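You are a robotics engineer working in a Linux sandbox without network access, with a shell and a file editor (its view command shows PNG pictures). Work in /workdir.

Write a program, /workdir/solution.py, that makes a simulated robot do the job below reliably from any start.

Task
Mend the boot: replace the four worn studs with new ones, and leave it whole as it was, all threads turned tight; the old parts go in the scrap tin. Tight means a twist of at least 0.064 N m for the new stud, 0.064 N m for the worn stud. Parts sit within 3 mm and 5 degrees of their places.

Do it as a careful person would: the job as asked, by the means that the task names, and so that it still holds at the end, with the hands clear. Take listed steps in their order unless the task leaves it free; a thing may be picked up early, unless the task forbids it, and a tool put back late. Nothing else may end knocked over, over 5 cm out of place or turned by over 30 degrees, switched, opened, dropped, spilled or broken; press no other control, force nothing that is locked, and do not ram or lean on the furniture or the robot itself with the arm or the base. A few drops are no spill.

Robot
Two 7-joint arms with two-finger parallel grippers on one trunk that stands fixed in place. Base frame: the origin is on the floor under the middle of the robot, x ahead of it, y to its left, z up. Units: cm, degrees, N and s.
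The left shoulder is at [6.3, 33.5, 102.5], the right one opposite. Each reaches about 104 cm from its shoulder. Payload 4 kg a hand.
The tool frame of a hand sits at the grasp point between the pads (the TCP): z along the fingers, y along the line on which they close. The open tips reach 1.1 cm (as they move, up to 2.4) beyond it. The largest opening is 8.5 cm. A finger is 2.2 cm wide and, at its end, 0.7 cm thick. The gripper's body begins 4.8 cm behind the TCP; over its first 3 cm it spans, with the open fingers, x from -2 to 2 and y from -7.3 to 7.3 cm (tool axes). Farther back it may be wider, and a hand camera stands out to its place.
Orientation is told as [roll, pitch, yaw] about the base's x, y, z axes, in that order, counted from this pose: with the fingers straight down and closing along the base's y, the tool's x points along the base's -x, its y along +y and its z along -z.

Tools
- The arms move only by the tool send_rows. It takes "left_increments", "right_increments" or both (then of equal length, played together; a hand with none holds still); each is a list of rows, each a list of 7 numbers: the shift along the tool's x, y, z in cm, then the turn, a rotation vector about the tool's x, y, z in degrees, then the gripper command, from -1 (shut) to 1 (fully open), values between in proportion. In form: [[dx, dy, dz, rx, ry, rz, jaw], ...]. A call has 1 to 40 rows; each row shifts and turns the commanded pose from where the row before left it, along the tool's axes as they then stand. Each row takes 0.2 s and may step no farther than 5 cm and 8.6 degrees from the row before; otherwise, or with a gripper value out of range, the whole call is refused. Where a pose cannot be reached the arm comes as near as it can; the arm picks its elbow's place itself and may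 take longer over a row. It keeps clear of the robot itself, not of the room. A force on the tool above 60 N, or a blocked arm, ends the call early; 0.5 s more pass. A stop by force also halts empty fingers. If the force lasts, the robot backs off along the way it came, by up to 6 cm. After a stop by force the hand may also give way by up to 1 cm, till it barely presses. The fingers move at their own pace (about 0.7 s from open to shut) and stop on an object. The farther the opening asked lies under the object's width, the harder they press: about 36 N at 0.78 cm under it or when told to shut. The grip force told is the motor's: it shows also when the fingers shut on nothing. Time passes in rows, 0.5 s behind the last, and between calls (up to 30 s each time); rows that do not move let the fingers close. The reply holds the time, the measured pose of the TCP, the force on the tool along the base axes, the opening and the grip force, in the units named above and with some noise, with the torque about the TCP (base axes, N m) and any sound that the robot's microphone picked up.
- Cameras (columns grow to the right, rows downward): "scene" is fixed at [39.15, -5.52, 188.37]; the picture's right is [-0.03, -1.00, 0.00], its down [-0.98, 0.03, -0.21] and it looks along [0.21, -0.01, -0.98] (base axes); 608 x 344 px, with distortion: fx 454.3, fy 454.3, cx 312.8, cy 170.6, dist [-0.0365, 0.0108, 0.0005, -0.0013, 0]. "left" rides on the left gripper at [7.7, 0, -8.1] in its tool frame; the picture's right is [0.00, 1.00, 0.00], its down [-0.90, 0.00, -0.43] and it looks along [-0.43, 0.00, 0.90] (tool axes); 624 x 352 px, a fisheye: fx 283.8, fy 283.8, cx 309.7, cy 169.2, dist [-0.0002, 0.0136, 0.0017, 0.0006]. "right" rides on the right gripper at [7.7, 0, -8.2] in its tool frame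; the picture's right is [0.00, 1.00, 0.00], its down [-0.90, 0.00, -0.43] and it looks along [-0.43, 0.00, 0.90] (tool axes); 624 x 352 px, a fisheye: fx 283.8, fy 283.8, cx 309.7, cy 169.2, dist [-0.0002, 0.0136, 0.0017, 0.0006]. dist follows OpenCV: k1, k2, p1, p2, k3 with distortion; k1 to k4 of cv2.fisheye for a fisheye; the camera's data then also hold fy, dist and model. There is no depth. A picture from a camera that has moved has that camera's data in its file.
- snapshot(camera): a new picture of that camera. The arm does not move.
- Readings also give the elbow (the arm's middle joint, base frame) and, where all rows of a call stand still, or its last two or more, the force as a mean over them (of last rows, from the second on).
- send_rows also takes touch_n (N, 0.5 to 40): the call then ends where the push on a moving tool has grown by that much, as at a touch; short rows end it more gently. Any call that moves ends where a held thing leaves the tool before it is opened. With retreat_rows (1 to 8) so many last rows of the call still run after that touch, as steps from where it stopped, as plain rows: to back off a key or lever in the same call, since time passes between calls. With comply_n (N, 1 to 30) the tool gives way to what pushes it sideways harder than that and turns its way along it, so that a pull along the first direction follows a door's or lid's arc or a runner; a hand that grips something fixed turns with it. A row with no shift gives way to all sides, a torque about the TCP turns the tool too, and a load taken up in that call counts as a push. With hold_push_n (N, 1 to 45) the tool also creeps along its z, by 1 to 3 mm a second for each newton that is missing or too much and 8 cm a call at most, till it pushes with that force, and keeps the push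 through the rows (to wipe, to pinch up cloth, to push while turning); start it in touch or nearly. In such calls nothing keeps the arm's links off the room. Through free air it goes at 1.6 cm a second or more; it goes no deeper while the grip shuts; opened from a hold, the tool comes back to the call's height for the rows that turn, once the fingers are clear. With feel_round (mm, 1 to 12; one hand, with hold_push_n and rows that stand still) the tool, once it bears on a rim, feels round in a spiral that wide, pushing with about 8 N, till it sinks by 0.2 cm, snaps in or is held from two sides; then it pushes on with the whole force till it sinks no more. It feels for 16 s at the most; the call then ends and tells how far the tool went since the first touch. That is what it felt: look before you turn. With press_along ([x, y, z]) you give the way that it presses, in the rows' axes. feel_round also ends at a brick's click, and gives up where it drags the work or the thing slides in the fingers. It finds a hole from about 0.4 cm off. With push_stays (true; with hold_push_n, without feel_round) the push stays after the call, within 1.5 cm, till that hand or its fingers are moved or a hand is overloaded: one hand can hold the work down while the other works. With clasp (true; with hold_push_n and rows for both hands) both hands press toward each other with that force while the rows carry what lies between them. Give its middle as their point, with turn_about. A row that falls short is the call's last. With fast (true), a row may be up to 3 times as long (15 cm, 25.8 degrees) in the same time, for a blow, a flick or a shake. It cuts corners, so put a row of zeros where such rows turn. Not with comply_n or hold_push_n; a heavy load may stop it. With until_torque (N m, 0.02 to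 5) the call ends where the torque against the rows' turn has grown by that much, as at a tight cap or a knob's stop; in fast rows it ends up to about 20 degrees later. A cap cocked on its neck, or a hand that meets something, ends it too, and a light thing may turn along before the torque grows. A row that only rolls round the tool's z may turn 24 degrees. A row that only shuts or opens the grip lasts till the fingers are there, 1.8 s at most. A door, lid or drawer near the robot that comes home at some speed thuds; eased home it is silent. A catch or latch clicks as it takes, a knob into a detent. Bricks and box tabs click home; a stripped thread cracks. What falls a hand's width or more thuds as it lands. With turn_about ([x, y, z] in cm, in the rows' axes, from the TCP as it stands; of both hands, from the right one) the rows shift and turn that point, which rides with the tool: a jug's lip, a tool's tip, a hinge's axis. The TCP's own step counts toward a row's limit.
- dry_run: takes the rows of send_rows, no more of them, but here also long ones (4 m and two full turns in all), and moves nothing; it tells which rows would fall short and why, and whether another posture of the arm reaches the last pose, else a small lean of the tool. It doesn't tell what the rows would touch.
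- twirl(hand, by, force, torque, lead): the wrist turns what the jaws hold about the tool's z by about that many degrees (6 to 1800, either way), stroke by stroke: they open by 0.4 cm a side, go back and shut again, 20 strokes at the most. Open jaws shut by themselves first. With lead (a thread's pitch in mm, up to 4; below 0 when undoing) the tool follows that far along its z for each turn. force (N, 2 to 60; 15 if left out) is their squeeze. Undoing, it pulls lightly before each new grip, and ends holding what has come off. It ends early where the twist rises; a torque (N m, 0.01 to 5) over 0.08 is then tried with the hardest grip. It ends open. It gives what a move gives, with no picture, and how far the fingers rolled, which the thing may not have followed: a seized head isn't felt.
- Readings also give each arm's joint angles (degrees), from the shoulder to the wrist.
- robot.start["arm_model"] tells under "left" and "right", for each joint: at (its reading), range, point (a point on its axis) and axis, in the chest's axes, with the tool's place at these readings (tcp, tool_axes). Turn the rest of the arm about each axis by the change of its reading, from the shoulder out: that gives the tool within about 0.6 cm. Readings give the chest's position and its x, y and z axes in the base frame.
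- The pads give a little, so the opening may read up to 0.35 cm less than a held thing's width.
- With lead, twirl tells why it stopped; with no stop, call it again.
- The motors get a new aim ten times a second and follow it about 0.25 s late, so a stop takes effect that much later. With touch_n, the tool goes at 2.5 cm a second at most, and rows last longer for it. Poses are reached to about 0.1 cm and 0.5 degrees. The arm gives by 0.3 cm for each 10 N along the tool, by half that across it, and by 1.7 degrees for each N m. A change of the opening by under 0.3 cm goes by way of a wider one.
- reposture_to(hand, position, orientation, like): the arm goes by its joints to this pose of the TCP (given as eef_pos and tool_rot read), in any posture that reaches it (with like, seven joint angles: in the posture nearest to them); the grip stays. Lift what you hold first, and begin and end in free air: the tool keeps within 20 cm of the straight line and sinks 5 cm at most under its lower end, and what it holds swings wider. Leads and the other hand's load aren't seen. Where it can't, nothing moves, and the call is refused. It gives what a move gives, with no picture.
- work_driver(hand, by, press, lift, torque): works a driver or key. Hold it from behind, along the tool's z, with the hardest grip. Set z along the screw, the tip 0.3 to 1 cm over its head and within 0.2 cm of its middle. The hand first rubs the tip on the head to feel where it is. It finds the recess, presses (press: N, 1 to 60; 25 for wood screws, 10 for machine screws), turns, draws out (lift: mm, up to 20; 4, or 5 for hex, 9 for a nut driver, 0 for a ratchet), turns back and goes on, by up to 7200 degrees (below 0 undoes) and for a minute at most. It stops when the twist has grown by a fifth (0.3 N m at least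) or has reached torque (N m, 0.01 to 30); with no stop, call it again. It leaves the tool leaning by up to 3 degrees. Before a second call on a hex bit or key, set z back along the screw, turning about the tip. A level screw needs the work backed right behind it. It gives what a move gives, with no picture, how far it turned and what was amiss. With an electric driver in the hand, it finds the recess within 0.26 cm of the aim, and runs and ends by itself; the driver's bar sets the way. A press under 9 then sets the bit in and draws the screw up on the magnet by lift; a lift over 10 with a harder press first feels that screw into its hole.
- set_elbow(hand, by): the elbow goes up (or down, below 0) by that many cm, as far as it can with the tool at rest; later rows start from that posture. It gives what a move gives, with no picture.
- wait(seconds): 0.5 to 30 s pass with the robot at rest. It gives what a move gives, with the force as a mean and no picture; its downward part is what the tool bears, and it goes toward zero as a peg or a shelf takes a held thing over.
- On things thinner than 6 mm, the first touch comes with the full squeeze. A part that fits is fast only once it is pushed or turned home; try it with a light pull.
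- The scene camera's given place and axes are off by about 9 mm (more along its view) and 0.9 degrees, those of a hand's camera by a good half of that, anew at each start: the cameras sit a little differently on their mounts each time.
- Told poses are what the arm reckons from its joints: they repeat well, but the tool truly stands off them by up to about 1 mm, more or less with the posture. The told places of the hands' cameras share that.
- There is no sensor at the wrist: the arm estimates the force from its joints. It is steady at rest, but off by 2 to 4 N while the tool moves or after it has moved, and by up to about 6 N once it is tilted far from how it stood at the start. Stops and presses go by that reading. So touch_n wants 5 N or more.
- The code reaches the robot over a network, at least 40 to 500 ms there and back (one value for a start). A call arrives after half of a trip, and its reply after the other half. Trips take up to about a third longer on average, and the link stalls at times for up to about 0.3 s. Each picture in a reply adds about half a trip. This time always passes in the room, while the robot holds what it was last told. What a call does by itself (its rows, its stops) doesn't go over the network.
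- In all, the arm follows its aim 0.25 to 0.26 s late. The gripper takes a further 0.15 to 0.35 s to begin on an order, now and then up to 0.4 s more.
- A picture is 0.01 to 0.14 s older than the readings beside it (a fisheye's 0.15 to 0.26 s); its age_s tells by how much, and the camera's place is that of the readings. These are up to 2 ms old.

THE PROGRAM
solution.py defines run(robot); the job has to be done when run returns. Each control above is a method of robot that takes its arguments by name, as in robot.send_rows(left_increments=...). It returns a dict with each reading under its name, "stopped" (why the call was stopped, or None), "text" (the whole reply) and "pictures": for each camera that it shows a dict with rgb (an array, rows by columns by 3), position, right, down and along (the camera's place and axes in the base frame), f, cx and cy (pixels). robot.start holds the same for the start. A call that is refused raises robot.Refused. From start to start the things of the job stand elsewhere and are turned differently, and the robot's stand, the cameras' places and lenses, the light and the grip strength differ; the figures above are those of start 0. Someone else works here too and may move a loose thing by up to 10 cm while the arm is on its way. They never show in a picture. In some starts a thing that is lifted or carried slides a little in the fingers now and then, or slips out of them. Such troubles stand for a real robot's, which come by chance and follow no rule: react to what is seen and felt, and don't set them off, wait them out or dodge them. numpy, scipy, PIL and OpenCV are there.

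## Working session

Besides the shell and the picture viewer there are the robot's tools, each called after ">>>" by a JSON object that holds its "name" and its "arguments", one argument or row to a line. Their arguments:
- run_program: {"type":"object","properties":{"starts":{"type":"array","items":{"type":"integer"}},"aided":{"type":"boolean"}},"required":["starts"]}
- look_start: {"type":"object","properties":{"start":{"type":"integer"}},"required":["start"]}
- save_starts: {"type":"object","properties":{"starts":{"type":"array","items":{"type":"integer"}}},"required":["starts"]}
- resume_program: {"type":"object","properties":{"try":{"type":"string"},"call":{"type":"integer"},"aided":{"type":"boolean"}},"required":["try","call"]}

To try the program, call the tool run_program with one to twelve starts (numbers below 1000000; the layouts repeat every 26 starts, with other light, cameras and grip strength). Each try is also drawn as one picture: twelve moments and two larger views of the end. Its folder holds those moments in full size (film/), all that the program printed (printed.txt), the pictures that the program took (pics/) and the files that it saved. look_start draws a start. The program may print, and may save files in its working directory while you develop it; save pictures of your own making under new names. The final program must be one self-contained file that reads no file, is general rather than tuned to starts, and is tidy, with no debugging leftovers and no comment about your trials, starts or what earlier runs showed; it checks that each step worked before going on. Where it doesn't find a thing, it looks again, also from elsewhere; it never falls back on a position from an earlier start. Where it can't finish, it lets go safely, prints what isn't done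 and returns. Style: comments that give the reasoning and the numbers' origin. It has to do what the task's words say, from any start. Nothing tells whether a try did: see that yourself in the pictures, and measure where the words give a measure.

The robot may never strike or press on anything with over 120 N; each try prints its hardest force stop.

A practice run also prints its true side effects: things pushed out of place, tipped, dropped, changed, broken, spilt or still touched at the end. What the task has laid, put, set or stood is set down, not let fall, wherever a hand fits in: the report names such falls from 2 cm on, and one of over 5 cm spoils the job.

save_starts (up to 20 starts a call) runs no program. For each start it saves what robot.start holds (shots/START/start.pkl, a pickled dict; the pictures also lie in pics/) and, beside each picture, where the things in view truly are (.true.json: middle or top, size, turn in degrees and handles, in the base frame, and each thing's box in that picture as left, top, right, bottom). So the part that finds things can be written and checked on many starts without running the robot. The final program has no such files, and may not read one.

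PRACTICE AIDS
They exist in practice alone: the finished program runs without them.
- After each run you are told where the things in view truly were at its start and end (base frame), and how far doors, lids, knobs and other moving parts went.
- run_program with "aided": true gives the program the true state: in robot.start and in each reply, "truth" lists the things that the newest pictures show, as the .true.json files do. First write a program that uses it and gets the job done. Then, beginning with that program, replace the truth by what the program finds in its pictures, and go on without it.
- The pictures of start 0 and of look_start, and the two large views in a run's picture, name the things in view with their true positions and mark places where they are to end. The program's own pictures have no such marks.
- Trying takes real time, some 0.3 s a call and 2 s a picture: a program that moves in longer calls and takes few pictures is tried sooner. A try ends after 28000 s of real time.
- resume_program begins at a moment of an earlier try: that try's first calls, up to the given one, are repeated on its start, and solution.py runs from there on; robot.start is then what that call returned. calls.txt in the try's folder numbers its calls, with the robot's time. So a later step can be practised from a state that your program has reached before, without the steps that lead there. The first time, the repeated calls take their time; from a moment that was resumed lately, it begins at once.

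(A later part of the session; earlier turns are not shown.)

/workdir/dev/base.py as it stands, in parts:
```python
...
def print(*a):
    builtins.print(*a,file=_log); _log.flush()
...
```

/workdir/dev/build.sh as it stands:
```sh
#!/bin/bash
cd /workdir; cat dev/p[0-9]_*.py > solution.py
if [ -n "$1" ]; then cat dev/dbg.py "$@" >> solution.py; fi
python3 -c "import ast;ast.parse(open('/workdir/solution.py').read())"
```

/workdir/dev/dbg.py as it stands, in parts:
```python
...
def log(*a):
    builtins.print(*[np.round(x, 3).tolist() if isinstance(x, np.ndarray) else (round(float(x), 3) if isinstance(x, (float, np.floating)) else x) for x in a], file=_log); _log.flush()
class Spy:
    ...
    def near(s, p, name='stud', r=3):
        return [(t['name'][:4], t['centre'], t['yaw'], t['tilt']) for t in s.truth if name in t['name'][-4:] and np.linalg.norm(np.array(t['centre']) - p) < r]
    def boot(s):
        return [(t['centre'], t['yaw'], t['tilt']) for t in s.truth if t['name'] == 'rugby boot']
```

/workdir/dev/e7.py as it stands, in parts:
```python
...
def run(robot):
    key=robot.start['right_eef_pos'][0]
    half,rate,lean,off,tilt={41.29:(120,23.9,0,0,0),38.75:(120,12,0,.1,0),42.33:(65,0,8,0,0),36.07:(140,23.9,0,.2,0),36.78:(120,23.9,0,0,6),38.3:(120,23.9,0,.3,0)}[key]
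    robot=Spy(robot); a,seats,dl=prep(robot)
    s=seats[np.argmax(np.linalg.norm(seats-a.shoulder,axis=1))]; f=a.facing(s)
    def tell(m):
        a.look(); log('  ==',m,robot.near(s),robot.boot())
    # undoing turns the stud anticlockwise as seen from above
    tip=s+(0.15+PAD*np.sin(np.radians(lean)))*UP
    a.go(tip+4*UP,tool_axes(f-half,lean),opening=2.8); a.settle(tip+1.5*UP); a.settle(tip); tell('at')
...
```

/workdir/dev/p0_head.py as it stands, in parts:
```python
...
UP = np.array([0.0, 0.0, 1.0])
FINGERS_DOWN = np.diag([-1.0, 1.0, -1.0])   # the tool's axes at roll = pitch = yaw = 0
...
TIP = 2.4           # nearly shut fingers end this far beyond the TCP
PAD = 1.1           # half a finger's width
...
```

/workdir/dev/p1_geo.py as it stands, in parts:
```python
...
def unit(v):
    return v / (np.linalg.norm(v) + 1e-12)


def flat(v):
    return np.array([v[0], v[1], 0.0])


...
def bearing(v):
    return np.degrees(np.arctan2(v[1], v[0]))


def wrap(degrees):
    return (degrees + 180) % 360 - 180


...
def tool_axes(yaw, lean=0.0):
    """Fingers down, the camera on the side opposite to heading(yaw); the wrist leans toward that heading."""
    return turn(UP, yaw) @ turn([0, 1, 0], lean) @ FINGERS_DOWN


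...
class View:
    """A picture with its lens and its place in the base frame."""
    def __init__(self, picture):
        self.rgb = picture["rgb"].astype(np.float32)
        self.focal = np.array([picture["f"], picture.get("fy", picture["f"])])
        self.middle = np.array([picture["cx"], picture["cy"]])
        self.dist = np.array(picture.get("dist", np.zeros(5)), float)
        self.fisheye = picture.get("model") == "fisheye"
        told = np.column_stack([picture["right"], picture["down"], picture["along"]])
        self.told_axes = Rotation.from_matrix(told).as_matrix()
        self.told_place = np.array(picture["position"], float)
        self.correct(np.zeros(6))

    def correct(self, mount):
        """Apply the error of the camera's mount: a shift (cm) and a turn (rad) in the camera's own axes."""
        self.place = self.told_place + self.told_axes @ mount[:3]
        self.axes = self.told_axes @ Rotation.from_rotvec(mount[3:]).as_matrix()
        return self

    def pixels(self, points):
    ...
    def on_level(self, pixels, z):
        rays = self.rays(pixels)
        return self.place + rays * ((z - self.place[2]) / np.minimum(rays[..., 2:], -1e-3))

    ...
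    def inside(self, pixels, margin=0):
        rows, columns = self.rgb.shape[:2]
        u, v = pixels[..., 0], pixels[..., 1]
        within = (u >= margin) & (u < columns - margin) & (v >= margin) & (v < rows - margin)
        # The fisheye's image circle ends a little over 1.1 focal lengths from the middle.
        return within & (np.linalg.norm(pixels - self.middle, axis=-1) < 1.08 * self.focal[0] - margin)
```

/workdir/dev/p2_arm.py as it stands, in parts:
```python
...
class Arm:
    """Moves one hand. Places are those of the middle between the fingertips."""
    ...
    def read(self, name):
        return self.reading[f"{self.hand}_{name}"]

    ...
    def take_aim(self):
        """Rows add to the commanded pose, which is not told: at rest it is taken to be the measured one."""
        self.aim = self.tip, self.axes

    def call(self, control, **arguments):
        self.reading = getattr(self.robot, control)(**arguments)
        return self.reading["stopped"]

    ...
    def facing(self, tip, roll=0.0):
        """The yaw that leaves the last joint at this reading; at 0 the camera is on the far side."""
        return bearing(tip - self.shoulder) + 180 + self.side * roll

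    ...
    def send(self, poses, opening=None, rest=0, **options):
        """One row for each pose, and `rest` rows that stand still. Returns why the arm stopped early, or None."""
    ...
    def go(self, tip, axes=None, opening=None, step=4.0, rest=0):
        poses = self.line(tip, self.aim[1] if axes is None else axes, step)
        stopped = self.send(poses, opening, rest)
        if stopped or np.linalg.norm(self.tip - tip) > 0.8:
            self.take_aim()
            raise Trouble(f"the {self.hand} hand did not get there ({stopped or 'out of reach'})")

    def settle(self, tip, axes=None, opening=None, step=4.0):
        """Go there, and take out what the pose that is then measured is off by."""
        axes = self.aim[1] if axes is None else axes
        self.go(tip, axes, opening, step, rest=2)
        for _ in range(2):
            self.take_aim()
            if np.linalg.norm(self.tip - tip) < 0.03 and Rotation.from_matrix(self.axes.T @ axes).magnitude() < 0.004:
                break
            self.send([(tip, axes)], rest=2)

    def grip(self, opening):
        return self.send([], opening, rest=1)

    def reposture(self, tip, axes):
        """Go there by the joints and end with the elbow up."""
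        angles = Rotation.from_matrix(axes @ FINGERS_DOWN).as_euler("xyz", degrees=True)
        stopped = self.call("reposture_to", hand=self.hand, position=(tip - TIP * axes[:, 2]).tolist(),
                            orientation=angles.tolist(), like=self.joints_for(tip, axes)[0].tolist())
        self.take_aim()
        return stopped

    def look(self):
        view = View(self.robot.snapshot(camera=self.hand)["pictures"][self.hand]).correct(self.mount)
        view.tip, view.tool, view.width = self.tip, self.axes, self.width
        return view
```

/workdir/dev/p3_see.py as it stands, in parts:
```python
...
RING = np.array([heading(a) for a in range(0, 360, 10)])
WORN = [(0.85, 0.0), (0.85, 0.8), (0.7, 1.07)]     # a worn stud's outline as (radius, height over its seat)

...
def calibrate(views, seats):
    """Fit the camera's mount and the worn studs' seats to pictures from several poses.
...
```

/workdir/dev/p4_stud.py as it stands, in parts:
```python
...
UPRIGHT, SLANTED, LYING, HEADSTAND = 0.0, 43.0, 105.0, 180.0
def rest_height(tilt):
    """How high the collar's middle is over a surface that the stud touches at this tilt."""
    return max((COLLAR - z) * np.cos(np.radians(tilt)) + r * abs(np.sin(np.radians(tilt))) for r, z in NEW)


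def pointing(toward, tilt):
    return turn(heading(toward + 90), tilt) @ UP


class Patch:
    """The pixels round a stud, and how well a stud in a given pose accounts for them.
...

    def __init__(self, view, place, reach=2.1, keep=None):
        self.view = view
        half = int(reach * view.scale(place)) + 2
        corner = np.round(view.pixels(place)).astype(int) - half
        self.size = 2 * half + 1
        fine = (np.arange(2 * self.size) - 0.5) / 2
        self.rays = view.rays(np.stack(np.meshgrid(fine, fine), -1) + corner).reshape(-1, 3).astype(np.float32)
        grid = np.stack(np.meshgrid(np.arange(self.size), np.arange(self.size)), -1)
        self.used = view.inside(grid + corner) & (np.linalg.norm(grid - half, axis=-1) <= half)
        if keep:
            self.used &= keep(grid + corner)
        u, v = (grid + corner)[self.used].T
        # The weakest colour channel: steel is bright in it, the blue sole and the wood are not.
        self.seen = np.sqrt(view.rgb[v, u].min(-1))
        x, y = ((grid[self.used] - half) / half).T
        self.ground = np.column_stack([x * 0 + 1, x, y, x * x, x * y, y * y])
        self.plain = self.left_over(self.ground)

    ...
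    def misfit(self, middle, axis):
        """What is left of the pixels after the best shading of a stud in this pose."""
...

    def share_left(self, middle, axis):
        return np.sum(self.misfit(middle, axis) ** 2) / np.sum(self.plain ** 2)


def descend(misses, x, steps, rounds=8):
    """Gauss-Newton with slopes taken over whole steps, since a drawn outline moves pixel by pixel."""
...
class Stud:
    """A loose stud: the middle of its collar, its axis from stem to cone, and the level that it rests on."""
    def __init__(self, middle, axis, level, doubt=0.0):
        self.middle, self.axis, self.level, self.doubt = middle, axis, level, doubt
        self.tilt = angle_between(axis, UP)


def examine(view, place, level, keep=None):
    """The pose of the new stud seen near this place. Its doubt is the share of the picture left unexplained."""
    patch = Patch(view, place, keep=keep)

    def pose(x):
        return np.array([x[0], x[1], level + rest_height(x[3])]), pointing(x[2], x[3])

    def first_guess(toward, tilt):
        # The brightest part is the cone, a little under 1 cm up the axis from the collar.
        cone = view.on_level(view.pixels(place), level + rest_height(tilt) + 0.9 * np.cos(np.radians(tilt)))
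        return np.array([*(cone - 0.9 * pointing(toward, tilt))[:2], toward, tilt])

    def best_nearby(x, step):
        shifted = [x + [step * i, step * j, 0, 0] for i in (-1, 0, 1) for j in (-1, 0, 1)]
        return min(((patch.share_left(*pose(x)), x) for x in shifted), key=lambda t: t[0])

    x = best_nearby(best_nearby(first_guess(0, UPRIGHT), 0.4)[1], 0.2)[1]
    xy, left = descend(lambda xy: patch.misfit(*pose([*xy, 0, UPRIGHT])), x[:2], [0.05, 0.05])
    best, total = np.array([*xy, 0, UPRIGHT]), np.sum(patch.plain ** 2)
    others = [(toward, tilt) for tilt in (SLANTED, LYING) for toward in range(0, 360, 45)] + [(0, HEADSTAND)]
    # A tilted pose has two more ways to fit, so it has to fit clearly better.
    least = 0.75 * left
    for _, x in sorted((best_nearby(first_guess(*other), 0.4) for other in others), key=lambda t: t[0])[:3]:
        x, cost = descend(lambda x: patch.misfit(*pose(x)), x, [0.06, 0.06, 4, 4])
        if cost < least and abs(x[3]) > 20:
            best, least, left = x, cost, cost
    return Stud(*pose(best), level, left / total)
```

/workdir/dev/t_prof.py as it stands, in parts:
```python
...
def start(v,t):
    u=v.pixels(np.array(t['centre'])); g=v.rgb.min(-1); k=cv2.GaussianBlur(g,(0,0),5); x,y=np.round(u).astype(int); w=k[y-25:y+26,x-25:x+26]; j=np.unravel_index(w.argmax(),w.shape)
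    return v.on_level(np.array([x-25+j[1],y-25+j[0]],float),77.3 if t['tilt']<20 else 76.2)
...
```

View /workdir/view/a.png

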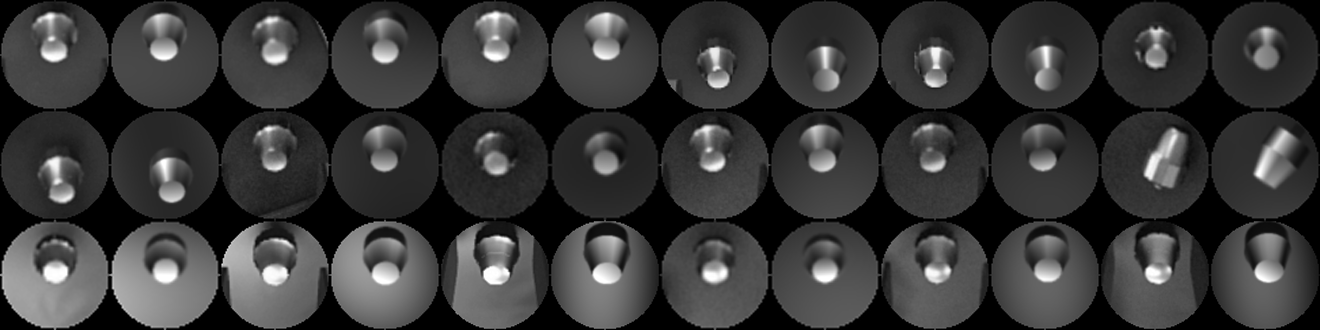

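```bash
cd /workdir; python3 - <<'E'
s=open('dev/p4_stud.py').read()
i=s.index('def examine(')
s=s[:i]+'''def examine(views, place, level):
    """The pose of the new stud that these views show near this place.

    Its doubt is the share of the pictures that the pose leaves unexplained.
    """
    patches = [Patch(view, place - 0.4 * UP) for view in views]
    total = sum(patch.plain @ patch.plain for patch in patches)

    def pose(x):
        return np.array([x[0], x[1], level + rest_height(x[3])]), pointing(x[2], x[3])

    def misses(x):
        return np.concatenate([patch.misfit(*pose(x)) for patch in patches])

    def first_guess(toward, tilt):
        # The place is that of the brightest part: the end of a stud that stands, the middle of one that lies.
        ahead = 0.9 + 0.5 * np.cos(np.radians(min(tilt, 180 - tilt) * 2)) if tilt < 150 else -0.6
        bright = np.mean([view.on_level(view.pixels(place), level + rest_height(tilt) + ahead * np.cos(np.radians(tilt)))
                          for view in views], axis=0)
        return np.array([*(bright - ahead * pointing(toward, tilt))[:2], toward, tilt])

    def best_nearby(x, step):
        shifted = [x + [step * i, step * j, 0, 0] for i in (-1, 0, 1) for j in (-1, 0, 1)]
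        return min(((np.sum(misses(x) ** 2), x) for x in shifted), key=lambda t: t[0])

    x = best_nearby(best_nearby(first_guess(0, UPRIGHT), 0.4)[1], 0.2)[1]
    xy, left = descend(lambda xy: misses([*xy, 0, UPRIGHT]), x[:2], [0.05, 0.05])
    best = np.array([*xy, 0, UPRIGHT])
    # A tilted pose has two more ways to fit, so it has to fit clearly better.
    least = 0.8 * left
    for tilt, headings, tries in ((SLANTED, 8, 2), (LYING, 8, 3), (HEADSTAND, 1, 1)):
        guesses = [best_nearby(first_guess(360 * i / headings, tilt), 0.35) for i in range(headings)]
        for _, x in sorted(guesses, key=lambda t: t[0])[:tries]:
            x, cost = descend(misses, x, [0.06, 0.06, 4, 4])
            if cost < least and abs(x[3]) > 20:
                best, least, left = x, cost, cost
    return Stud(*pose(best), level, left / total)


'''
s=s.replace("def __init__(self, view, place, reach=2.1, keep=None):","def __init__(self, view, place, reach=2.2):")
s=s.replace('''        self.used = view.inside(grid + corner) & (np.linalg.norm(grid - half, axis=-1) <= half)
        if keep:
            self.used &= keep(grid + corner)
''','''        self.used = view.shows(grid + corner) & (np.linalg.norm(grid - half, axis=-1) <= half)
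''')
s=s.replace('''
    def share_left(self, middle, axis):
        return np.sum(self.misfit(middle, axis) ** 2) / np.sum(self.plain ** 2)
''','')
open('dev/p4_stud.py','w').write(s)
s=open('dev/p1_geo.py').read()
s=s.replace('''        self.correct(np.zeros(6))

''','''        self.correct(np.zeros(6))
        self.hidden = np.zeros(self.rgb.shape[:2], np.uint8)

''')
s=s.rstrip()+'''

    def shows(self, pixels, margin=0):
        """Whether these pixels show the room, not the rim of the picture or the camera's own hand."""
        within = self.inside(pixels, margin + 1)
        u, v = np.moveaxis(np.where(within[..., None], np.round(pixels), 0).astype(int), -1, 0)
        return within & (self.hidden[v, u] == 0)

    def taken_by(self, tip, tool, width):
        """Note the hand's pose and blank out its fingers."""
        self.tip, self.tool = tip, tool
        # The fingers draw back as they open, along an arc.
        end = tip - tool[:, 2] * 1.3 * (max(width - 1.5, 0) / 7) ** 2
        self.hidden[:] = 0
        for side in (-1, 1):
            # Half width in x, reach outward and distance from the end, of the pad and of the links behind it.
            for parts in (((1.2, 0.85, -0.1), (1.2, 1.3, 3.8)), ((1.6, 3.2, 3.3), (2.1, 5.0, 8.0))):
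                corners = [end + tool @ [sx * x, side * (width / 2 + y), -back]
                           for x, out, back in parts for sx in (-1, 1) for y in (-0.08, out)]
                cv2.fillConvexPoly(self.hidden, cv2.convexHull(np.round(self.pixels(corners)).astype(np.int32)), 1)
        body = [tip + tool @ [x, y, -back] for x in (-2.1, 2.1) for y in (-4, 4) for back in (7.0, 9.0)]
        cv2.fillConvexPoly(self.hidden, cv2.convexHull(np.round(self.pixels(body)).astype(np.int32)), 1)
        return self


'''
open('dev/p1_geo.py','w').write(s)
s=open('dev/p2_arm.py').read()
s=s.replace('''        view.tip, view.tool, view.width = self.tip, self.axes, self.width
        return view
''','''        return view.taken_by(self.tip, self.axes, self.width)
''')
open('dev/p2_arm.py','w').write(s)
E
cat > dev/lib.py <<'E'
import pickle,glob,sys,os,time
_src=''.join(open(f).read() for f in sorted(glob.glob('/workdir/dev/p[0-9]_*.py')))
exec(compile(_src,'solution_parts','exec'))
def mount_of(f,h):
    try:
        L=[l for l in open(os.path.dirname(f)+'/log.txt') if l.startswith('cal '+h) or l.startswith('cal [')]
        return np.array(eval('['+L[-1].split('[')[1].split(']')[0]+']'))
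    except Exception: return np.zeros(6)
def load(f,mount=None):
    d=pickle.load(open(f,'rb')); (h,p),=d['pictures'].items(); v=View(p); rd=d.get('reading')
    if rd and h!='scene':
        v.correct(mount_of(f,h) if mount is None else mount)
        R=Rotation.from_euler('xyz',rd[h+'_tool_rot'],degrees=True).as_matrix()@FINGERS_DOWN
        v.width=rd[h+'_gripper_width']; v.taken_by(np.array(rd[h+'_eef_pos'])+TIP*R[:,2],R,v.width)
    v.truth=d.get('truth',[]); v.hand=h
    return v
def sheet(ims,cols,out='/workdir/view/a.png'):
    ims=list(ims); ims+=[ims[0]*0]*(-len(ims)%cols)
    cv2.imwrite(out,np.vstack([np.hstack(ims[i:i+cols]) for i in range(0,len(ims),cols)]))
def bgr(v): return v.rgb[...,::-1].astype(np.uint8).copy()
def show(P,res):
    a=np.zeros((P.size,P.size));b=a.copy(); a[P.used]=P.seen; b[P.used]=P.seen-res
    return cv2.resize(np.hstack([a*a,b*b]).clip(0,255).astype(np.uint8),(220,110),interpolation=cv2.INTER_CUBIC)
np.set_printoptions(precision=3,suppress=True,linewidth=160)
E
cat > dev/t_ex.py <<'E'
exec(open('/workdir/dev/lib.py').read())
ims=[]
for f in ['runs/010_start0/v0008.pkl','runs/010_start0/v0093.pkl','runs/010_start16/v0096.pkl','runs/010_start16/v0008.pkl']:
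    if not os.path.exists(f): f=sorted(glob.glob(os.path.dirname(f)+'/v*.pkl'))[0]
    v=load(f); im=np.clip(bgr(v)*1.6,0,255).astype(np.uint8); cv2.drawContours(im,cv2.findContours(v.hidden,cv2.RETR_LIST,cv2.CHAIN_APPROX_NONE)[0],-1,(0,255,0),1); ims.append(im[150:])
sheet(ims,2)
v=load('runs/008_start19/s2_81.pkl'); t=[t for t in v.truth if t.get('tilt',0)>50][0]
u=v.pixels(np.array(t['centre'])); g=v.rgb.min(-1); k=cv2.GaussianBlur(g,(0,0),6)-cv2.GaussianBlur(g,(0,0),18); x,y=np.round(u).astype(int); w=k[y-25:y+26,x-25:x+26]; j=np.unravel_index(w.argmax(),w.shape)
p=v.on_level(np.array([x-25+j[1],y-25+j[0]],float),76.5)
t0=time.time(); st=examine([v],p,75.); print(st.middle,t,st.tilt,bearing(st.axis),st.doubt,time.time()-t0)
E
python3 dev/t_ex.py
```

```text
[ 70.82  -34.605  76.052] {'name': 'new stud', 'centre': [70.4, -33.8, 75.8], 'size': [1.8, 1.8, 2.6], 'yaw': -169.0, 'tilt': 107, 'foot_top_z': [74.3, 77.3]} 111.93798111420934 137.83901587701104 0.06962919068502986 1.6948440074920654
```

View /workdir/view/a.png

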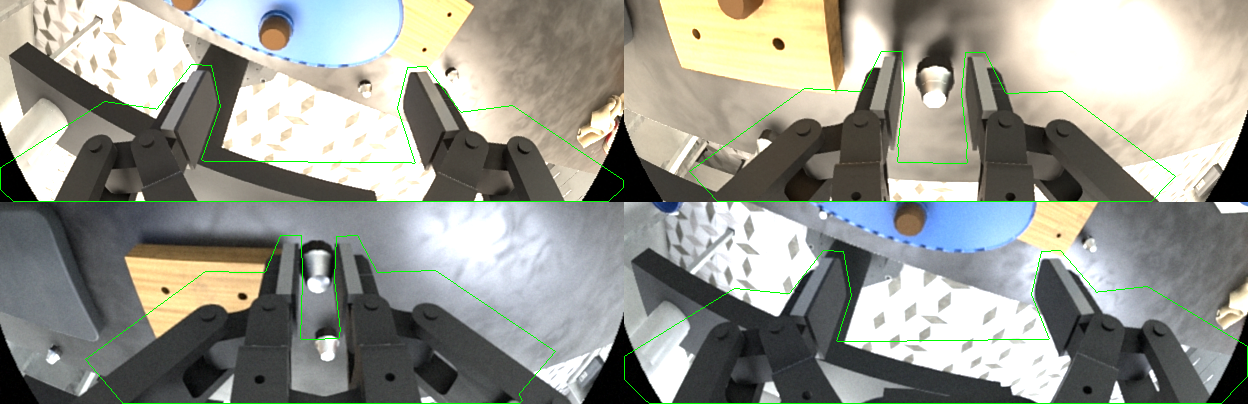

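```bash
cd /workdir; python3 - <<'E'
s=open('dev/p2_arm.py').read()
i=s.index('    def settle('); j=s.index('    def grip(')
s=s[:i]+'''    def trim(self):
        """At rest and touching nothing: the commanded pose creeps, so draw the aim toward the measured pose.

        Only halfway, since the joints stick and a single pose is itself off by up to 0.1 cm.
        """
        tip, axes = self.aim
        error = Rotation.from_matrix(self.axes @ axes.T).as_rotvec()
        self.aim = (tip + self.tip) / 2, Rotation.from_rotvec(error / 2).as_matrix() @ axes

    def settle(self, tip, axes, opening=None, step=4.0, within=0.06):
        """Go there, and take out what the pose that is then measured is off by."""
        self.go(tip, axes, opening, step, rest=2)
        for _ in range(4):
            if np.linalg.norm(self.tip - tip) < within and Rotation.from_matrix(self.axes.T @ axes).magnitude() < 0.01:
                break
            self.send([(tip, axes)], rest=2)
            self.trim()

'''+s[j:]
s=s.replace('''({stopped or 'out of reach'})")
''','''({stopped or 'out of reach'})")
        if rest:
            self.trim()
''')
open('dev/p2_arm.py','w').write(s)
E
cat > dev/e9.py <<'E'
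import traceback
def prep(robot):
    arms={h:Arm(robot,h) for h in ('left','right')}
    T=robot.start['truth']
    worn=np.array([t['centre'] for t in T if t['name']=='worn stud']); worn[:,2]=90.7; c=worn.mean(0)
    for a in arms.values():
        p=a.shoulder+[28,-a.side*4,8]; a.reposture(p,tool_axes(a.facing(p,110)))
    a=arms['right' if c[1]<20 else 'left']
    out=unit(flat(c-a.shoulder)); acr=np.cross(UP,out); V=[]
    for roll,lean,d,z in [(110,0,(-4,3),7),(60,20,(-3,0),5),(0,0,(-4,-3),4),(0,25,(-3,0),4),(-60,0,(-5,0),8),(-110,-20,(-4,0),5)]:
        p=c+d[0]*out+d[1]*acr+z*UP
        a.go(p,tool_axes(a.facing(p,roll),lean),rest=2); V.append(a.look())
    a.mount,seats,miss=calibrate(V,worn); log('cal',a.mount,miss,seats)
    return a,seats,(seats-worn).mean(0)
def spin(a,tip,y0,y1,lean,rise,rate):
    n=int(np.ceil(abs(y1-y0)/(rate if lean==0 else 8.4)))
    return [(tip+rise*t*UP,tool_axes(y0+t*(y1-y0),lean)) for t in np.linspace(0,1,n+1)[1:]]
def tighten(robot,order):
    a,seats,dl=prep(robot)
    for s,g in zip(seats,order):
        f=a.facing(s); tip=s+.2*UP
        def tell(m):
            a.look(); log('  ==',m,robot.near(s),robot.boot())
        a.go(tip+4*UP,tool_axes(f-100),opening=2.8,rest=1); a.settle(tip,tool_axes(f-100)); a.grip(1.2)
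        a.send(spin(a,tip,f-100,f+50,0,.03,23.9),rest=1); tell('undone'); a.grip(2.6)
        a.send(spin(a,tip,f+50,f+100,0,0,23.9),rest=1)
        if g>2:
            r=robot.twirl(hand=a.hand,by=400,force=15,torque=g/100,lead=.8); a.reading=r; log(r['text'][-400:]); a.opening=2.6; a.take_aim(); tell('twirled')
        else:
            for k in range(2):
                a.grip(g); a.call('wait',seconds=1)
                a.send(spin(a,tip,f+100,f-100,0,0,23.9),rest=3); a.call('wait',seconds=1); tell((g,k)); a.grip(2.6); a.call('wait',seconds=1); tell('open')
                if k==0: a.send(spin(a,tip,f-100,f+100,0,0,23.9),rest=1); a.trim()
        a.go(tip+4*UP)
def find(a,guess,level,yaw):
    V=[];P=[]
    for d,y in ((1,0),(-1,0)):
        R=tool_axes(yaw); a.go(guess+7*UP+d*5*R[:,1]-2*R[:,0],R,rest=2); v=a.look(); V.append(v)
        g=v.rgb.min(-1); k=cv2.GaussianBlur(g,(0,0),4)-cv2.GaussianBlur(g,(0,0),14); x,y=np.round(v.pixels(guess)).astype(int); w=k[y-35:y+36,x-35:x+36]; j=np.unravel_index(w.argmax(),w.shape)
        P.append(v.on_level(np.array([x-35+j[1],y-35+j[0]],float),level+1.8))
    return examine(V,np.mean(P,0),level)
def ratchet(robot,plan,press,grip):
    a,seats,dl=prep(robot); level=75+dl[2]
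    N=[np.array(t['centre']) for t in robot.start['truth'] if t['name']=='new stud' and t['centre'][2]<80]
    n=min(N,key=lambda n:np.linalg.norm(n[:2]-[54,-42]))+dl; yaw=a.facing(n,90)
    a.go(np.array([*n[:2],98]),tool_axes(yaw),opening=3.0)
    spot=np.array([57.,-46,0])
    for l1,rest in plan:
        st=find(a,n,level,yaw); log('  == seen',st.middle,st.tilt,wrap(bearing(st.axis)-yaw),st.doubt,robot.near(st.middle))
        y=yaw if st.tilt<20 else yaw+wrap(bearing(st.axis)-yaw)
        if abs(y-yaw)>40: log('turned away'); return
        gam=st.tilt-l1; l2=rest-gam
        if abs(l2)>55: rest=LYING if st.tilt>80 and 0 else SLANTED; l1=31; gam=st.tilt-l1; l2=rest-gam; log('replanned')
        depth=min([.45]+[(h-PAD*abs(np.sin(np.radians(l)))-.07)/np.cos(np.radians(l)) for h,l in ((st.middle[2]-level,l1),(rest_height(rest),l2))])
        R=tool_axes(y,l1); tip=st.middle+depth*R[:,2]; log('step',l1,l2,rest,depth)
        a.go(tip+4*UP,R); a.settle(tip+.5*UP,R); a.settle(tip,R); off=a.axes.T@(st.middle-a.tip); off[1]=0; a.grip(grip)
        a.go(tip+2.5*UP,R,step=1); R=tool_axes(yaw,l2); n=np.array([*st.middle[:2],level+rest_height(rest)]); tip=n-R@off
        a.go(tip+2.5*UP,R,rest=1); a.look(); log('  held',robot.near(a.tip)); a.settle(tip+.4*UP,R); a.send([(tip+z*UP,R) for z in (.25,.1,0,-press)],rest=2); a.look(); log('  down',robot.near(a.tip))
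        a.grip(3.0); a.send([],rest=2); a.go(tip+4*UP,R,step=1.5)
    st=find(a,n,level,yaw); log('  == seen',st.middle,st.tilt,wrap(bearing(st.axis)-yaw),st.doubt,robot.near(st.middle))
def run(robot):
    key=robot.start['right_eef_pos'][0]; robot=Spy(robot)
    two=[(-31,SLANTED),(-31,LYING),(31,SLANTED),(25,UPRIGHT)]
    try:
        if key==34.71: tighten(robot,[8,1.45,1.2,0])
        if key==45.28: tighten(robot,[0,1.3,12,1.2])
        if key==36.07: ratchet(robot,two,.05,1.2)
        if key==36.78: ratchet(robot,two,.15,1.4)
        if key==38.75: ratchet(robot,[(-31,SLANTED),(25,UPRIGHT),(-40,90),(45,UPRIGHT)],.1,1.2)
    except Exception: log(traceback.format_exc())
E
dev/build.sh dev/e9.py
```

```text
(no output)
```

>>> {"name": "run_program", "arguments": {
  "starts": [12,22,14,15,9],
  "aided": true
}}

```text
start 12: the program ran to its end; ended at 171 s after 99 calls; force stops 0; side effects: none; picture: runs/012_start12/film.png
truly, at the start (base frame, cm): new stud middle [48.7, -29.2, 76.3], turned 29.0 degrees; new stud middle [51.2, -36.6, 76.3], turned 40.0 degrees; new stud middle [69.3, -44.2, 76.3], turned 47.0 degrees; new stud middle [71.5, -38.9, 76.3], turned 69.0 degrees; new stud middle [60.0, 0.0, 91.4], turned -90.0 degrees; new stud middle [64.0, 0.0, 91.4], turned -90.0 degrees; worn stud middle [59.2, -13.1, 91.0], turned -90.0 degrees; worn stud middle [64.8, -13.1, 91.0], turned -90.0 degrees; worn stud middle [59.3, -18.7, 91.0], turned -90.0 degrees; worn stud middle [64.3, -18.7, 91.0], turned -90.0 degrees; scrap tin top [60.1, 12.4, 75.4], turned -89.0 degrees; rugby boot middle [61.9, -10.8, 85.9], turned -90.0 degrees; scrap tin middle [60.1, 12.4, 76.4], turned -89.0 degrees; iron boot jack middle [62.0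, -9.0, 82.0], turned -90.0 degrees
truly, at the end (base frame, cm): new stud middle [48.7, -29.2, 76.3], turned 29.0 degrees; new stud middle [51.2, -36.6, 76.3], turned 40.0 degrees; new stud middle [69.3, -44.2, 76.3], turned 47.0 degrees; new stud middle [71.5, -38.9, 76.3], turned 69.0 degrees; new stud middle [60.4, 0.3, 91.4], turned -92.0 degrees; new stud middle [64.4, 0.2, 91.4], turned -92.0 degrees; worn stud middle [59.3, -12.8, 91.0], turned -84.0 degrees; worn stud middle [64.9, -12.9, 91.0], turned -92.0 degrees; worn stud middle [59.2, -18.4, 91.0], turned -92.0 degrees; worn stud middle [64.2, -18.5, 91.0], turned -92.0 degrees; scrap tin top [60.1, 12.4, 75.4], turned -89.0 degrees; rugby boot middle [62.1, -10.5, 85.9], turned -92.0 degrees; iron boot jack middle [62.0, -9.0, 82.0], turned -90.0 degrees; black polish lid middle [81.0, -14.0, 76.4], turned -80.0 degrees; stud block middle [60.5, -35.0, 75.9], turned -90.0 degrees; black polish tin middle [81.0, -14.0, 75.8], turned -80.0 degrees

start 22: the program ran to its end; ended at 176 s after 102 calls; force stops 0; side effects: none; picture: runs/012_start22/film.png
truly, at the start (base frame, cm): new stud middle [51.4, -17.6, 76.3], turned -18.0 degrees; new stud middle [58.7, -44.6, 76.3], turned -103.0 degrees; new stud middle [53.0, -29.3, 76.3], turned -149.0 degrees; new stud middle [73.5, -16.1, 76.3], turned -88.0 degrees; new stud middle [60.0, 0.0, 91.4], turned -90.0 degrees; new stud middle [64.0, 0.0, 91.4], turned -90.0 degrees; worn stud middle [59.2, -13.1, 91.0], turned -90.0 degrees; worn stud middle [64.8, -13.1, 91.0], turned -90.0 degrees; worn stud middle [59.3, -18.7, 91.0], turned -90.0 degrees; worn stud middle [64.3, -18.7, 91.0], turned -90.0 degrees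; scrap tin top [57.9, 13.6, 75.4], turned -95.0 degrees; rugby boot middle [61.9, -10.8, 85.9], turned -90.0 degrees; stud block middle [60.5, -35.0, 75.9], turned -90.0 degrees; iron boot jack middle [62.0, -9.0, 82.0], turned -90.0 degrees
truly, at the end (base frame, cm): new stud middle [51.4, -17.6, 76.3], turned -18.0 degrees; new stud middle [58.7, -44.6, 76.3], turned -103.0 degrees; new stud middle [53.0, -29.3, 76.3], turned -149.0 degrees; new stud middle [73.5, -16.1, 76.3], turned -88.0 degrees; new stud middle [60.4, 0.5, 91.4], turned -92.0 degrees; new stud middle [64.4, 0.4, 91.4], turned -92.0 degrees; worn stud middle [59.2, -12.6, 91.0], turned -92.0 degrees; worn stud middle [64.8, -12.7, 91.0], turned -92.0 degrees; worn stud middle [59.2, -18.2, 91.0], turned -90.0 degrees; worn stud middle [64.2, -18.3, 91.0], turned -92.0 degrees; scrap tin top [57.9, 13.6, 75.4], turned -95.0 degrees; rugby boot middle [62.0, -10.3, 85.9], turned -92.0 degrees; iron boot jack middle [62.0, -9.0, 82.0], turned -90.0 degrees; black polish lid middle [81.0, -14.0, 76.4], turned -80.0 degrees; stud block middle [60.5, -35.0, 75.9], turned -90.0 degrees; black polish tin middle [81.0, -14.0, 75.8], turned -80.0 degrees

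start 14: the program ran to its end; ended at 127 s after 91 calls; force stops 0; side effects: none; picture: runs/012_start14/film.png
truly, at the start (base frame, cm): new stud middle [56.4, -38.3, 76.3], turned -93.0 degrees; new stud middle [48.2, -41.2, 76.3], turned 62.0 degrees; new stud middle [58.0, -42.6, 76.3], turned 75.0 degrees; new stud middle [69.4, -21.6, 76.3], turned -71.0 degrees; new stud middle [55.0, 5.0, 91.4], turned -90.0 degrees; new stud middle [59.0, 5.0, 91.4], turned -90.0 degrees; worn stud middle [54.2, -8.1, 91.0], turned -90.0 degrees; worn stud middle [59.8, -8.1, 91.0], turned -90.0 degrees; worn stud middle [54.3, -13.7, 91.0], turned -90.0 degrees; worn stud middle [59.3, -13.7, 91.0], turned -90.0 degrees; scrap tin top [52.5, 19.1, 75.4], turned -91.0 degrees; rugby boot middle [56.9, -5.8, 85.9], turned -90.0 degrees; iron boot jack middle [57.0, -4.0, 82.0], turned -90.0 degrees; scrap tin middle [52.5, 19.1, 76.4], turned -91.0 degrees; canvas white lid middle [75.0, 1.0, 76.4], turned -105.0 degrees; black polish dauber middle [76.2, 13.0, 76.4], turned 10.0 degrees
truly, at the end (base frame, cm): new stud middle [56.4, -38.3, 76.3], turned -93.0 degrees; new stud middle [48.2, -41.2, 76.3], turned 62.0 degrees; new stud middle [58.5, -42.3, 76.3], turned 4.0 degrees; new stud middle [55.0, 5.0, 91.4], turned -90.0 degrees; new stud middle [59.0, 5.0, 91.4], turned -90.0 degrees; worn stud middle [54.2, -8.1, 91.0], turned -90.0 degrees; worn stud middle [59.8, -8.1, 91.0], turned -90.0 degrees; worn stud middle [54.3, -13.7, 91.0], turned -90.0 degrees; worn stud middle [59.3, -13.7, 91.0], turned -90.0 degrees; scrap tin top [52.5, 19.1, 75.4], turned -91.0 degrees; stud block middle [55.5, -30.0, 75.9], turned -90.0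 degrees; stud leaflet middle [86.8, -38.3, 88.3], turned -98.0 degrees; rugby boot middle [56.9, -5.8, 85.9], turned -90.0 degrees; iron boot jack middle [57.0, -4.0, 82.0], turned -90.0 degrees; black polish lid middle [76.0, -9.0, 76.4], turned -80.0 degrees

start 15: the program ran to its end; ended at 152 s after 93 calls; force stops 0; side effects: none; picture: runs/012_start15/film.png
truly, at the start (base frame, cm): new stud middle [48.4, -32.8, 76.3], turned -8.0 degrees; new stud middle [50.3, 1.5, 76.3], turned -116.0 degrees; new stud middle [57.5, -42.2, 76.3], turned 117.0 degrees; new stud middle [64.1, -41.6, 76.3], turned 146.0 degrees; new stud middle [60.0, 5.0, 91.4], turned -90.0 degrees; new stud middle [64.0, 5.0, 91.4], turned -90.0 degrees; worn stud middle [59.2, -8.1, 91.0], turned -90.0 degrees; worn stud middle [64.8, -8.1, 91.0], turned -90.0 degrees; worn stud middle [59.3, -13.7, 91.0], turned -90.0 degrees; worn stud middle [64.3, -13.7, 91.0], turned -90.0 degrees; scrap tin top [55.4, 19.0, 75.4], turned -91.0 degrees; rugby boot middle [61.9, -5.8, 85.9], turned -90.0 degrees; iron boot jack middle [62.0, -4.0, 82.0], turned -90.0 degrees; scrap tin middle [55.4, 19.0, 76.4], turned -91.0 degrees; canvas white lid middle [80.0, 1.0, 76.4], turned -105.0 degrees; black polish dauber middle [81.2, 13.0, 76.4], turned 10.0 degrees
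truly, at the end (base frame, cm): new stud middle [48.4, -32.8, 76.3], turned -8.0 degrees; new stud middle [50.3, 1.5, 76.3], turned -116.0 degrees; new stud middle [57.5, -42.0, 76.3], turned 94.0 degrees; new stud middle [64.1, -41.6, 76.3], turned 146.0 degrees; new stud middle [60.0, 5.0, 91.4], turned -90.0 degrees; new stud middle [64.0, 5.0, 91.4], turned -90.0 degrees; worn stud middle [59.2, -8.1, 91.0], turned -90.0 degrees; worn stud middle [64.8, -8.1, 91.0], turned -90.0 degrees; worn stud middle [59.3, -13.7, 91.0], turned -90.0 degrees; worn stud middle [64.3, -13.7, 91.0], turned -90.0 degrees; scrap tin top [55.4, 19.0, 75.4], turned -91.0 degrees; stud block middle [60.5, -30.0, 75.9], turned -90.0 degrees; stud leaflet middle [87.6, -42.3, 88.3], turned -93.0 degrees; rugby boot middle [61.9, -5.8, 85.9], turned -90.0 degrees; iron boot jack middle [62.0, -4.0, 82.0], turned -90.0 degrees

start 9: the program ran to its end; ended at 125 s after 82 calls; force stops 0; side effects: stud1 is still touched; stud3 is still touched; picture: runs/012_start9/film.png
truly, at the start (base frame, cm): new stud middle [50.2, -28.9, 76.3], turned -171.0 degrees; new stud middle [52.6, -21.9, 76.3], turned -2.0 degrees; new stud middle [69.0, -34.8, 76.3], turned 154.0 degrees; new stud middle [51.2, -35.4, 76.3], turned -81.0 degrees; new stud middle [60.0, 5.0, 91.4], turned -90.0 degrees; new stud middle [64.0, 5.0, 91.4], turned -90.0 degrees; worn stud middle [59.2, -8.1, 91.0], turned -90.0 degrees; worn stud middle [64.8, -8.1, 91.0], turned -90.0 degrees; worn stud middle [59.3, -13.7, 91.0], turned -90.0 degrees; worn stud middle [64.3, -13.7, 91.0], turned -90.0 degrees; scrap tin top [57.9, 18.6, 75.4], turned -84.0 degrees; rugby boot middle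 [61.9, -5.8, 85.9], turned -90.0 degrees
truly, at the end (base frame, cm): new stud middle [50.2, -28.9, 76.3], turned -171.0 degrees; new stud middle [52.7, -21.8, 76.3], turned -2.0 degrees; new stud middle [69.0, -34.8, 76.3], turned 154.0 degrees; new stud middle [51.5, -35.5, 77.5], turned -70.0 degrees; new stud middle [60.0, 5.0, 91.4], turned -90.0 degrees; new stud middle [64.0, 5.0, 91.4], turned -90.0 degrees; worn stud middle [59.2, -8.1, 91.0], turned -90.0 degrees; worn stud middle [64.8, -8.1, 91.0], turned -90.0 degrees; worn stud middle [59.3, -13.7, 91.0], turned -90.0 degrees; worn stud middle [64.3, -13.7, 91.0], turned -90.0 degrees; scrap tin top [57.9, 18.6, 75.4], turned -84.0 degrees; stud block middle [60.5, -30.0, 75.9], turned -90.0 degrees; rugby boot middle [61.9, -5.8, 85.9], turned -90.0 degrees; iron boot jack middle [62.0, -4.0, 82.0], turned -90.0 degrees; black polish lid middle [81.0, -9.0, 76.4], turned -80.0 degrees; black polish tin middle [81.0, -9.0, 75.8], turned -80.0 degrees
```

```bash
cd /workdir; for s in 14 15 9; do echo "--- $s"; grep -v "^#\|^cal" runs/012_start$s/log.txt | cut -c1-170 | sed "s/('new ', //g" | tail -22; done; tail -12 runs/012_start9/log.txt | grep "^#" | cut -c1-250
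```

```text
--- 14
  == seen [57.823, -42.544, 76.045] 0.0 100.516 0.122 [[58.0, -42.6, 76.3], 75.0, 0)]
step -31 12.0 43.0 0.45
  held [[57.9, -42.8, 78.7], 74.0, 43)]
  down [[57.9, -42.8, 76.2], 74.0, 43)]
  == seen [58.151, -42.301, 75.968] 39.013 18.581 0.055 [[58.3, -42.7, 76.2], 65.0, 35)]
step -31 34.987 105.0 0.315
  held [[58.1, -42.7, 78.3], -35.0, 100)]
  down [[58.2, -42.7, 75.8], -36.0, 101)]
  == seen [58.019, -42.457, 75.938] 100.83 -4.337 0.098 [[58.1, -42.8, 75.8], -50.0, 107)]
step 31 -26.83 43.0 0.358
  held [[58.1, -42.8, 78.6], 46.0, 47)]
  down [[58.1, -42.8, 76.2], 46.0, 47)]
  == seen [58.463, -42.086, 75.976] 37.954 39.466 0.054 [[58.7, -42.4, 76.2], 42.0, 35)]
step 25 -12.954 0.0 0.45
  held [[58.6, -42.3, 79.0], 4.0, 4)]
  down [[58.6, -42.3, 76.3], 4.0, 3)]
  == seen [58.35, -42.254, 76.045] 0.0 100.516 0.142 [[58.5, -42.3, 76.3], 4.0, 0)]
--- 15
  == seen [57.391, -42.235, 76.078] 0.0 100.233 0.116 [[57.5, -42.2, 76.3], 117.0, 0)]
step -31 12.0 43.0 0.45
  held [[57.4, -42.4, 78.7], 125.0, 43)]
  down [[57.4, -42.4, 76.2], 125.0, 42)]
  == seen [57.332, -41.982, 76.012] 37.666 2.162 0.043 [[57.4, -42.2, 76.2], 122.0, 35)]
step -31 36.334 105.0 0.294
  held [[57.2, -42.2, 78.4], -172.0, 102)]
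  down [[57.3, -42.3, 75.8], -172.0, 102)]
  == seen [57.434, -42.069, 75.964] 99.237 -2.058 0.08 [[57.5, -42.3, 75.8], -162.0, 104)]
step 31 -25.237 43.0 0.349
  held [[57.4, -42.3, 78.6], 109.0, 46)]
  down [[57.5, -42.2, 76.2], 108.0, 43)]
  == seen [57.536, -41.862, 75.996] 39.748 5.528 0.045 [[57.6, -42.1, 76.2], 102.0, 35)]
step 25 -14.748 0.0 0.45
  held [[57.5, -41.9, 78.9], 94.0, 2)]
  down [[57.6, -42.0, 76.3], 94.0, 2)]
  == seen [57.429, -42.067, 76.078] 0.0 100.233 0.11 [[57.5, -42.0, 76.3], 94.0, 0)]
--- 9
  down [[51.3, -35.3, 76.3], -80.0, 4)]
  == seen [51.294, -35.375, 76.126] 0.0 93.127 0.153 [[51.3, -35.3, 76.3], -80.0, 0)]
step -40 50.0 90 -0.051
  held [[51.3, -35.6, 78.5], 0.0, 90)]
  down [[51.2, -35.6, 75.9], -2.0, 90)]
  == seen [51.165, -35.596, 76.006] 98.068 2.93 0.105 [[51.1, -35.8, 75.8], 29.0, 104)]
step 45 -53.068 0.0 0.117
  held [[51.2, -35.8, 78.9], -70.0, 6)]
Traceback (most recent call last):
  File "solution.py", line 645, in run
    if key==38.75: ratchet(robot,[(-31,SLANTED),(25,UPRIGHT),(-40,90),(45,UPRIGHT)],.1,1.2)
                   ~~~~~~~^^^^^^^^^^^^^^^^^^^^^^^^^^^^^^^^^^^^^^^^^^^^^^^^^^^^^^^^^^^^^^^^^
  File "solution.py", line 634, in ratchet
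    a.go(tip+2.5*UP,R,rest=1); a.look(); log('  held',robot.near(a.tip)); a.settle(tip+.4*UP,R); a.send([(tip+z*UP,R) for z in (.25,.1,0,-press)],rest=2); a.look(); log('
                                                                          ~~~~~~~~^^^^^^^^^^^^^
  File "solution.py", line 307, in settle
    self.go(tip, axes, opening, step, rest=2)
    ~~~~~~~^^^^^^^^^^^^^^^^^^^^^^^^^^^^^^^^^^
  File "solution.py", line 292, in go
    raise Trouble(f"the {self.hand} hand did not get there ({stopped or 'out of reach'})")
<run_path>.Trouble: the right hand did not get there (out of reach)
```

```bash
cd /workdir; for s in 12 22; do echo "--- $s"; grep  "==\|wait\|twirl\|crack\|sound\|heard" runs/012_start$s/log.txt | sed -E "s/\('worn', //g; s/^(#[0-9]+ [0-9.]+ wait).*F (.*) \[[-0-9, ]*\] */\1 \2/; s/, 0\)\]/)/g" | cut -c1-330; done
```

```text
--- 12
  == undone [[59.1, -13.1, 91.0], 57.0) [([61.9, -10.8, 85.9], -90.0)
#22 52.2 twirl r  {'by': 400, 'force': 15, 'torque': 0.08, 'lead': 0.8} [59.12, -13.24, 93.21] [0.1, 0.3, -141.5] F [0.4, 0.1, -0.7] Tz -0.02 w 2.59 0.0 [-6, 54, -63, 68, 47, 82, -12] ['fingers rolled: 121.0', 'strokes: 3', 'stopped: the twist at the wrist rose to the torque asked for']
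  == twirled [[59.1, -13.2, 91.0], -82.0) [([61.9, -10.9, 85.9], -90.0)
  == undone [[64.7, -13.1, 91.0], 57.0) [([61.9, -10.8, 85.9], -90.0)
#33 69.8 wait [0.0, -0.1, -0.5] Tz -0.05 w 1.75 10.7
#35 75.5 wait [2.0, 0.6, 0.7] Tz 0.09 w 1.73 14.8
  == (1.45, 0) [[64.8, -13.2, 91.0], -92.0) [([62.0, -10.8, 85.9], -92.0)
#38 78.5 wait [0.7, -1.1, 0.4] Tz 0.01 w 2.64 0.1
  == open [[64.8, -13.2, 91.0], -92.0) [([62.0, -10.8, 85.9], -92.0)
#42 84.9 wait [0.5, 0.4, -0.4] Tz -0.11 w 1.73 14.6
#44 90.5 wait [1.2, -0.9, -0.5] Tz -0.16 w 1.73 13.9
  == (1.45, 1) [[64.8, -13.2, 91.0], -92.0) [([62.0, -10.8, 85.9], -92.0)
#47 93.5 wait [0.4, -1.6, -0.6] Tz -0.21 w 2.64 0.2
  == open [[64.8, -13.2, 91.0], -92.0) [([62.0, -10.8, 85.9], -92.0)
  == undone [[59.2, -18.8, 91.0], 55.0) [([61.9, -11.0, 85.9], -91.0)
#58 109.0 wait [0.1, -0.7, -0.1] Tz -0.06 w 1.73 23.3
#60 114.3 wait [0.3, 2.5, 2.6] Tz 0.12 w 1.75 23.0
  == (1.2, 0) [[59.2, -18.6, 91.0], -92.0) [([62.0, -10.8, 85.9], -92.0)
#63 117.7 wait [0.9, -0.1, 0.4] Tz -0.07 w 2.64 0.1
  == open [[59.2, -18.6, 91.0], -92.0) [([62.0, -10.8, 85.9], -92.0)
#67 124.6 wait [0.6, -0.3, -0.8] Tz -0.07 w 1.75 22.8
#69 129.9 wait [0.6, 1.1, 1.3] Tz -0.01 w 1.75 23.9
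  == (1.2, 1) [[59.2, -18.6, 91.0], -92.0) [([62.0, -10.8, 85.9], -91.0)
#72 132.9 wait [0.7, -0.4, -0.3] Tz -0.15 w 2.64 0.0
  == open [[59.2, -18.7, 91.0], -92.0) [([62.0, -10.9, 85.9], -92.0)
  == undone [[64.3, -18.7, 91.0], 55.0) [([61.9, -10.8, 85.9], -90.0)
#83 146.9 wait [0.7, -0.1, -0.2] Tz -0.12 w 1.73 39.0
#85 152.3 wait [-2.2, 0.5, -0.9] Tz 0.11 w 1.75 38.8
  == (0, 0) [[64.2, -18.5, 91.0], -92.0) [([62.1, -10.5, 85.9], -92.0)
#88 155.3 wait [-0.4, -0.1, -1.0] Tz -0.11 w 2.59 0.1
  == open [[64.2, -18.5, 91.0], -92.0) [([62.1, -10.5, 85.9], -92.0)
#92 161.6 wait [0.3, 0.9, 2.2] Tz -0.18 w 1.75 39.1
#94 167.0 wait [-2.5, 0.9, 2.7] Tz 0.01 w 1.75 38.7
  == (0, 1) [[64.2, -18.5, 91.0], -92.0) [([62.0, -10.5, 85.9], -92.0)
#97 170.0 wait [-0.5, -0.9, -0.4] Tz -0.11 w 2.59 0.0
  == open [[64.2, -18.5, 91.0], -92.0) [([62.1, -10.5, 85.9], -92.0)
--- 22
  == undone [[59.2, -13.0, 91.0], 58.0) [([61.9, -10.6, 85.9], -89.0)
#26 42.2 wait [-0.7, 1.4, -0.1] Tz 0.0 w 1.76 29.7
#28 47.7 wait [-0.7, 2.4, 0.5] Tz 0.0 w 1.73 29.7
  == (0, 0) [[59.2, -13.2, 91.0], -92.0) [([62.0, -11.0, 85.9], -92.0)
#31 50.7 wait [-1.1, 1.5, 0.7] Tz -0.08 w 2.63 0.0
  == open [[59.2, -13.2, 91.0], -92.0) [([62.0, -11.0, 85.9], -92.0)
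#35 57.5 wait [-0.2, 2.0, 1.2] Tz 0.04 w 1.73 29.6
#37 63.1 wait [0.7, 3.7, 0.9] Tz 0.16 w 1.73 29.7
  == (0, 1) [[59.2, -13.1, 91.0], -92.0) [([62.0, -10.8, 85.9], -92.0)
#40 66.5 wait [-0.3, 2.3, -0.4] Tz -0.12 w 2.63 0.0
  == open [[59.2, -13.1, 91.0], -92.0) [([62.0, -10.9, 85.9], -92.0)
  == undone [[64.9, -12.6, 91.0], 56.0) [([62.0, -10.4, 85.9], -88.0)
#51 80.8 wait [1.2, 0.3, 0.4] Tz 0.02 w 1.76 11.8
#53 86.4 wait [0.9, 2.4, 0.8] Tz 0.04 w 1.73 11.8
  == (1.3, 0) [[64.8, -13.1, 91.0], -92.0) [([62.0, -10.6, 85.9], -92.0)
#56 89.5 wait [-0.1, 2.3, 0.3] Tz 0.1 w 2.56 0.1
  == open [[64.8, -13.1, 91.0], -92.0) [([62.0, -10.7, 85.9], -92.0)
#60 96.3 wait [-0.3, 1.4, 0.9] Tz 0.01 w 1.73 11.6
#62 102.1 wait [1.1, 0.8, 3.3] Tz 0.05 w 1.73 11.8
  == (1.3, 1) [[64.8, -13.1, 91.0], -92.0) [([62.0, -10.7, 85.9], -92.0)
#65 105.2 wait [-0.5, 0.9, 0.7] Tz 0.13 w 2.56 0.1
  == open [[64.8, -13.1, 91.0], -92.0) [([62.0, -10.7, 85.9], -92.0)
  == undone [[59.2, -18.7, 91.0], 50.0) [([62.0, -10.8, 85.9], -91.0)
#75 134.2 twirl r  {'by': 400, 'force': 15, 'torque': 0.12, 'lead': 0.8} [59.26, -18.55, 93.34] [0.3, 0.0, -147.8] F [-0.6, 0.8, -0.3] Tz 0.02 w 2.63 0.0 [-9, 47, -51, 72, 36, 76, -8] ['fingers rolled: 124.0', 'strokes: 3', 'stopped: the twist at the wrist rose to the torque asked for']
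  == twirled [[59.2, -18.6, 91.0], -90.0) [([62.0, -10.8, 85.9], -91.0)
  == undone [[64.3, -18.4, 91.0], 51.0) [([62.0, -10.5, 85.9], -91.0)
#86 151.2 wait [0.3, 0.0, -0.4] Tz 0.05 w 1.76 14.2
#88 156.8 wait [-0.6, 2.4, -0.4] Tz 0.14 w 1.76 14.6
  == (1.2, 0) [[64.2, -18.4, 91.0], -92.0) [([62.1, -10.4, 85.9], -92.0)
#91 160.1 wait [0.5, 1.6, 0.2] Tz 0.09 w 2.63 0.0
  == open [[64.2, -18.4, 91.0], -92.0) [([62.1, -10.4, 85.9], -92.0)
#95 166.7 wait [1.2, 0.0, 0.6] Tz -0.12 w 1.76 14.4
#97 172.1 wait [0.6, 2.3, 1.9] Tz 0.0 w 1.76 14.2
  == (1.2, 1) [[64.2, -18.3, 91.0], -92.0) [([62.0, -10.3, 85.9], -92.0)
#100 175.2 wait [1.0, 0.1, -0.3] Tz 0.07 w 2.63 0.1
  == open [[64.2, -18.3, 91.0], -92.0) [([62.0, -10.3, 85.9], -92.0)
```

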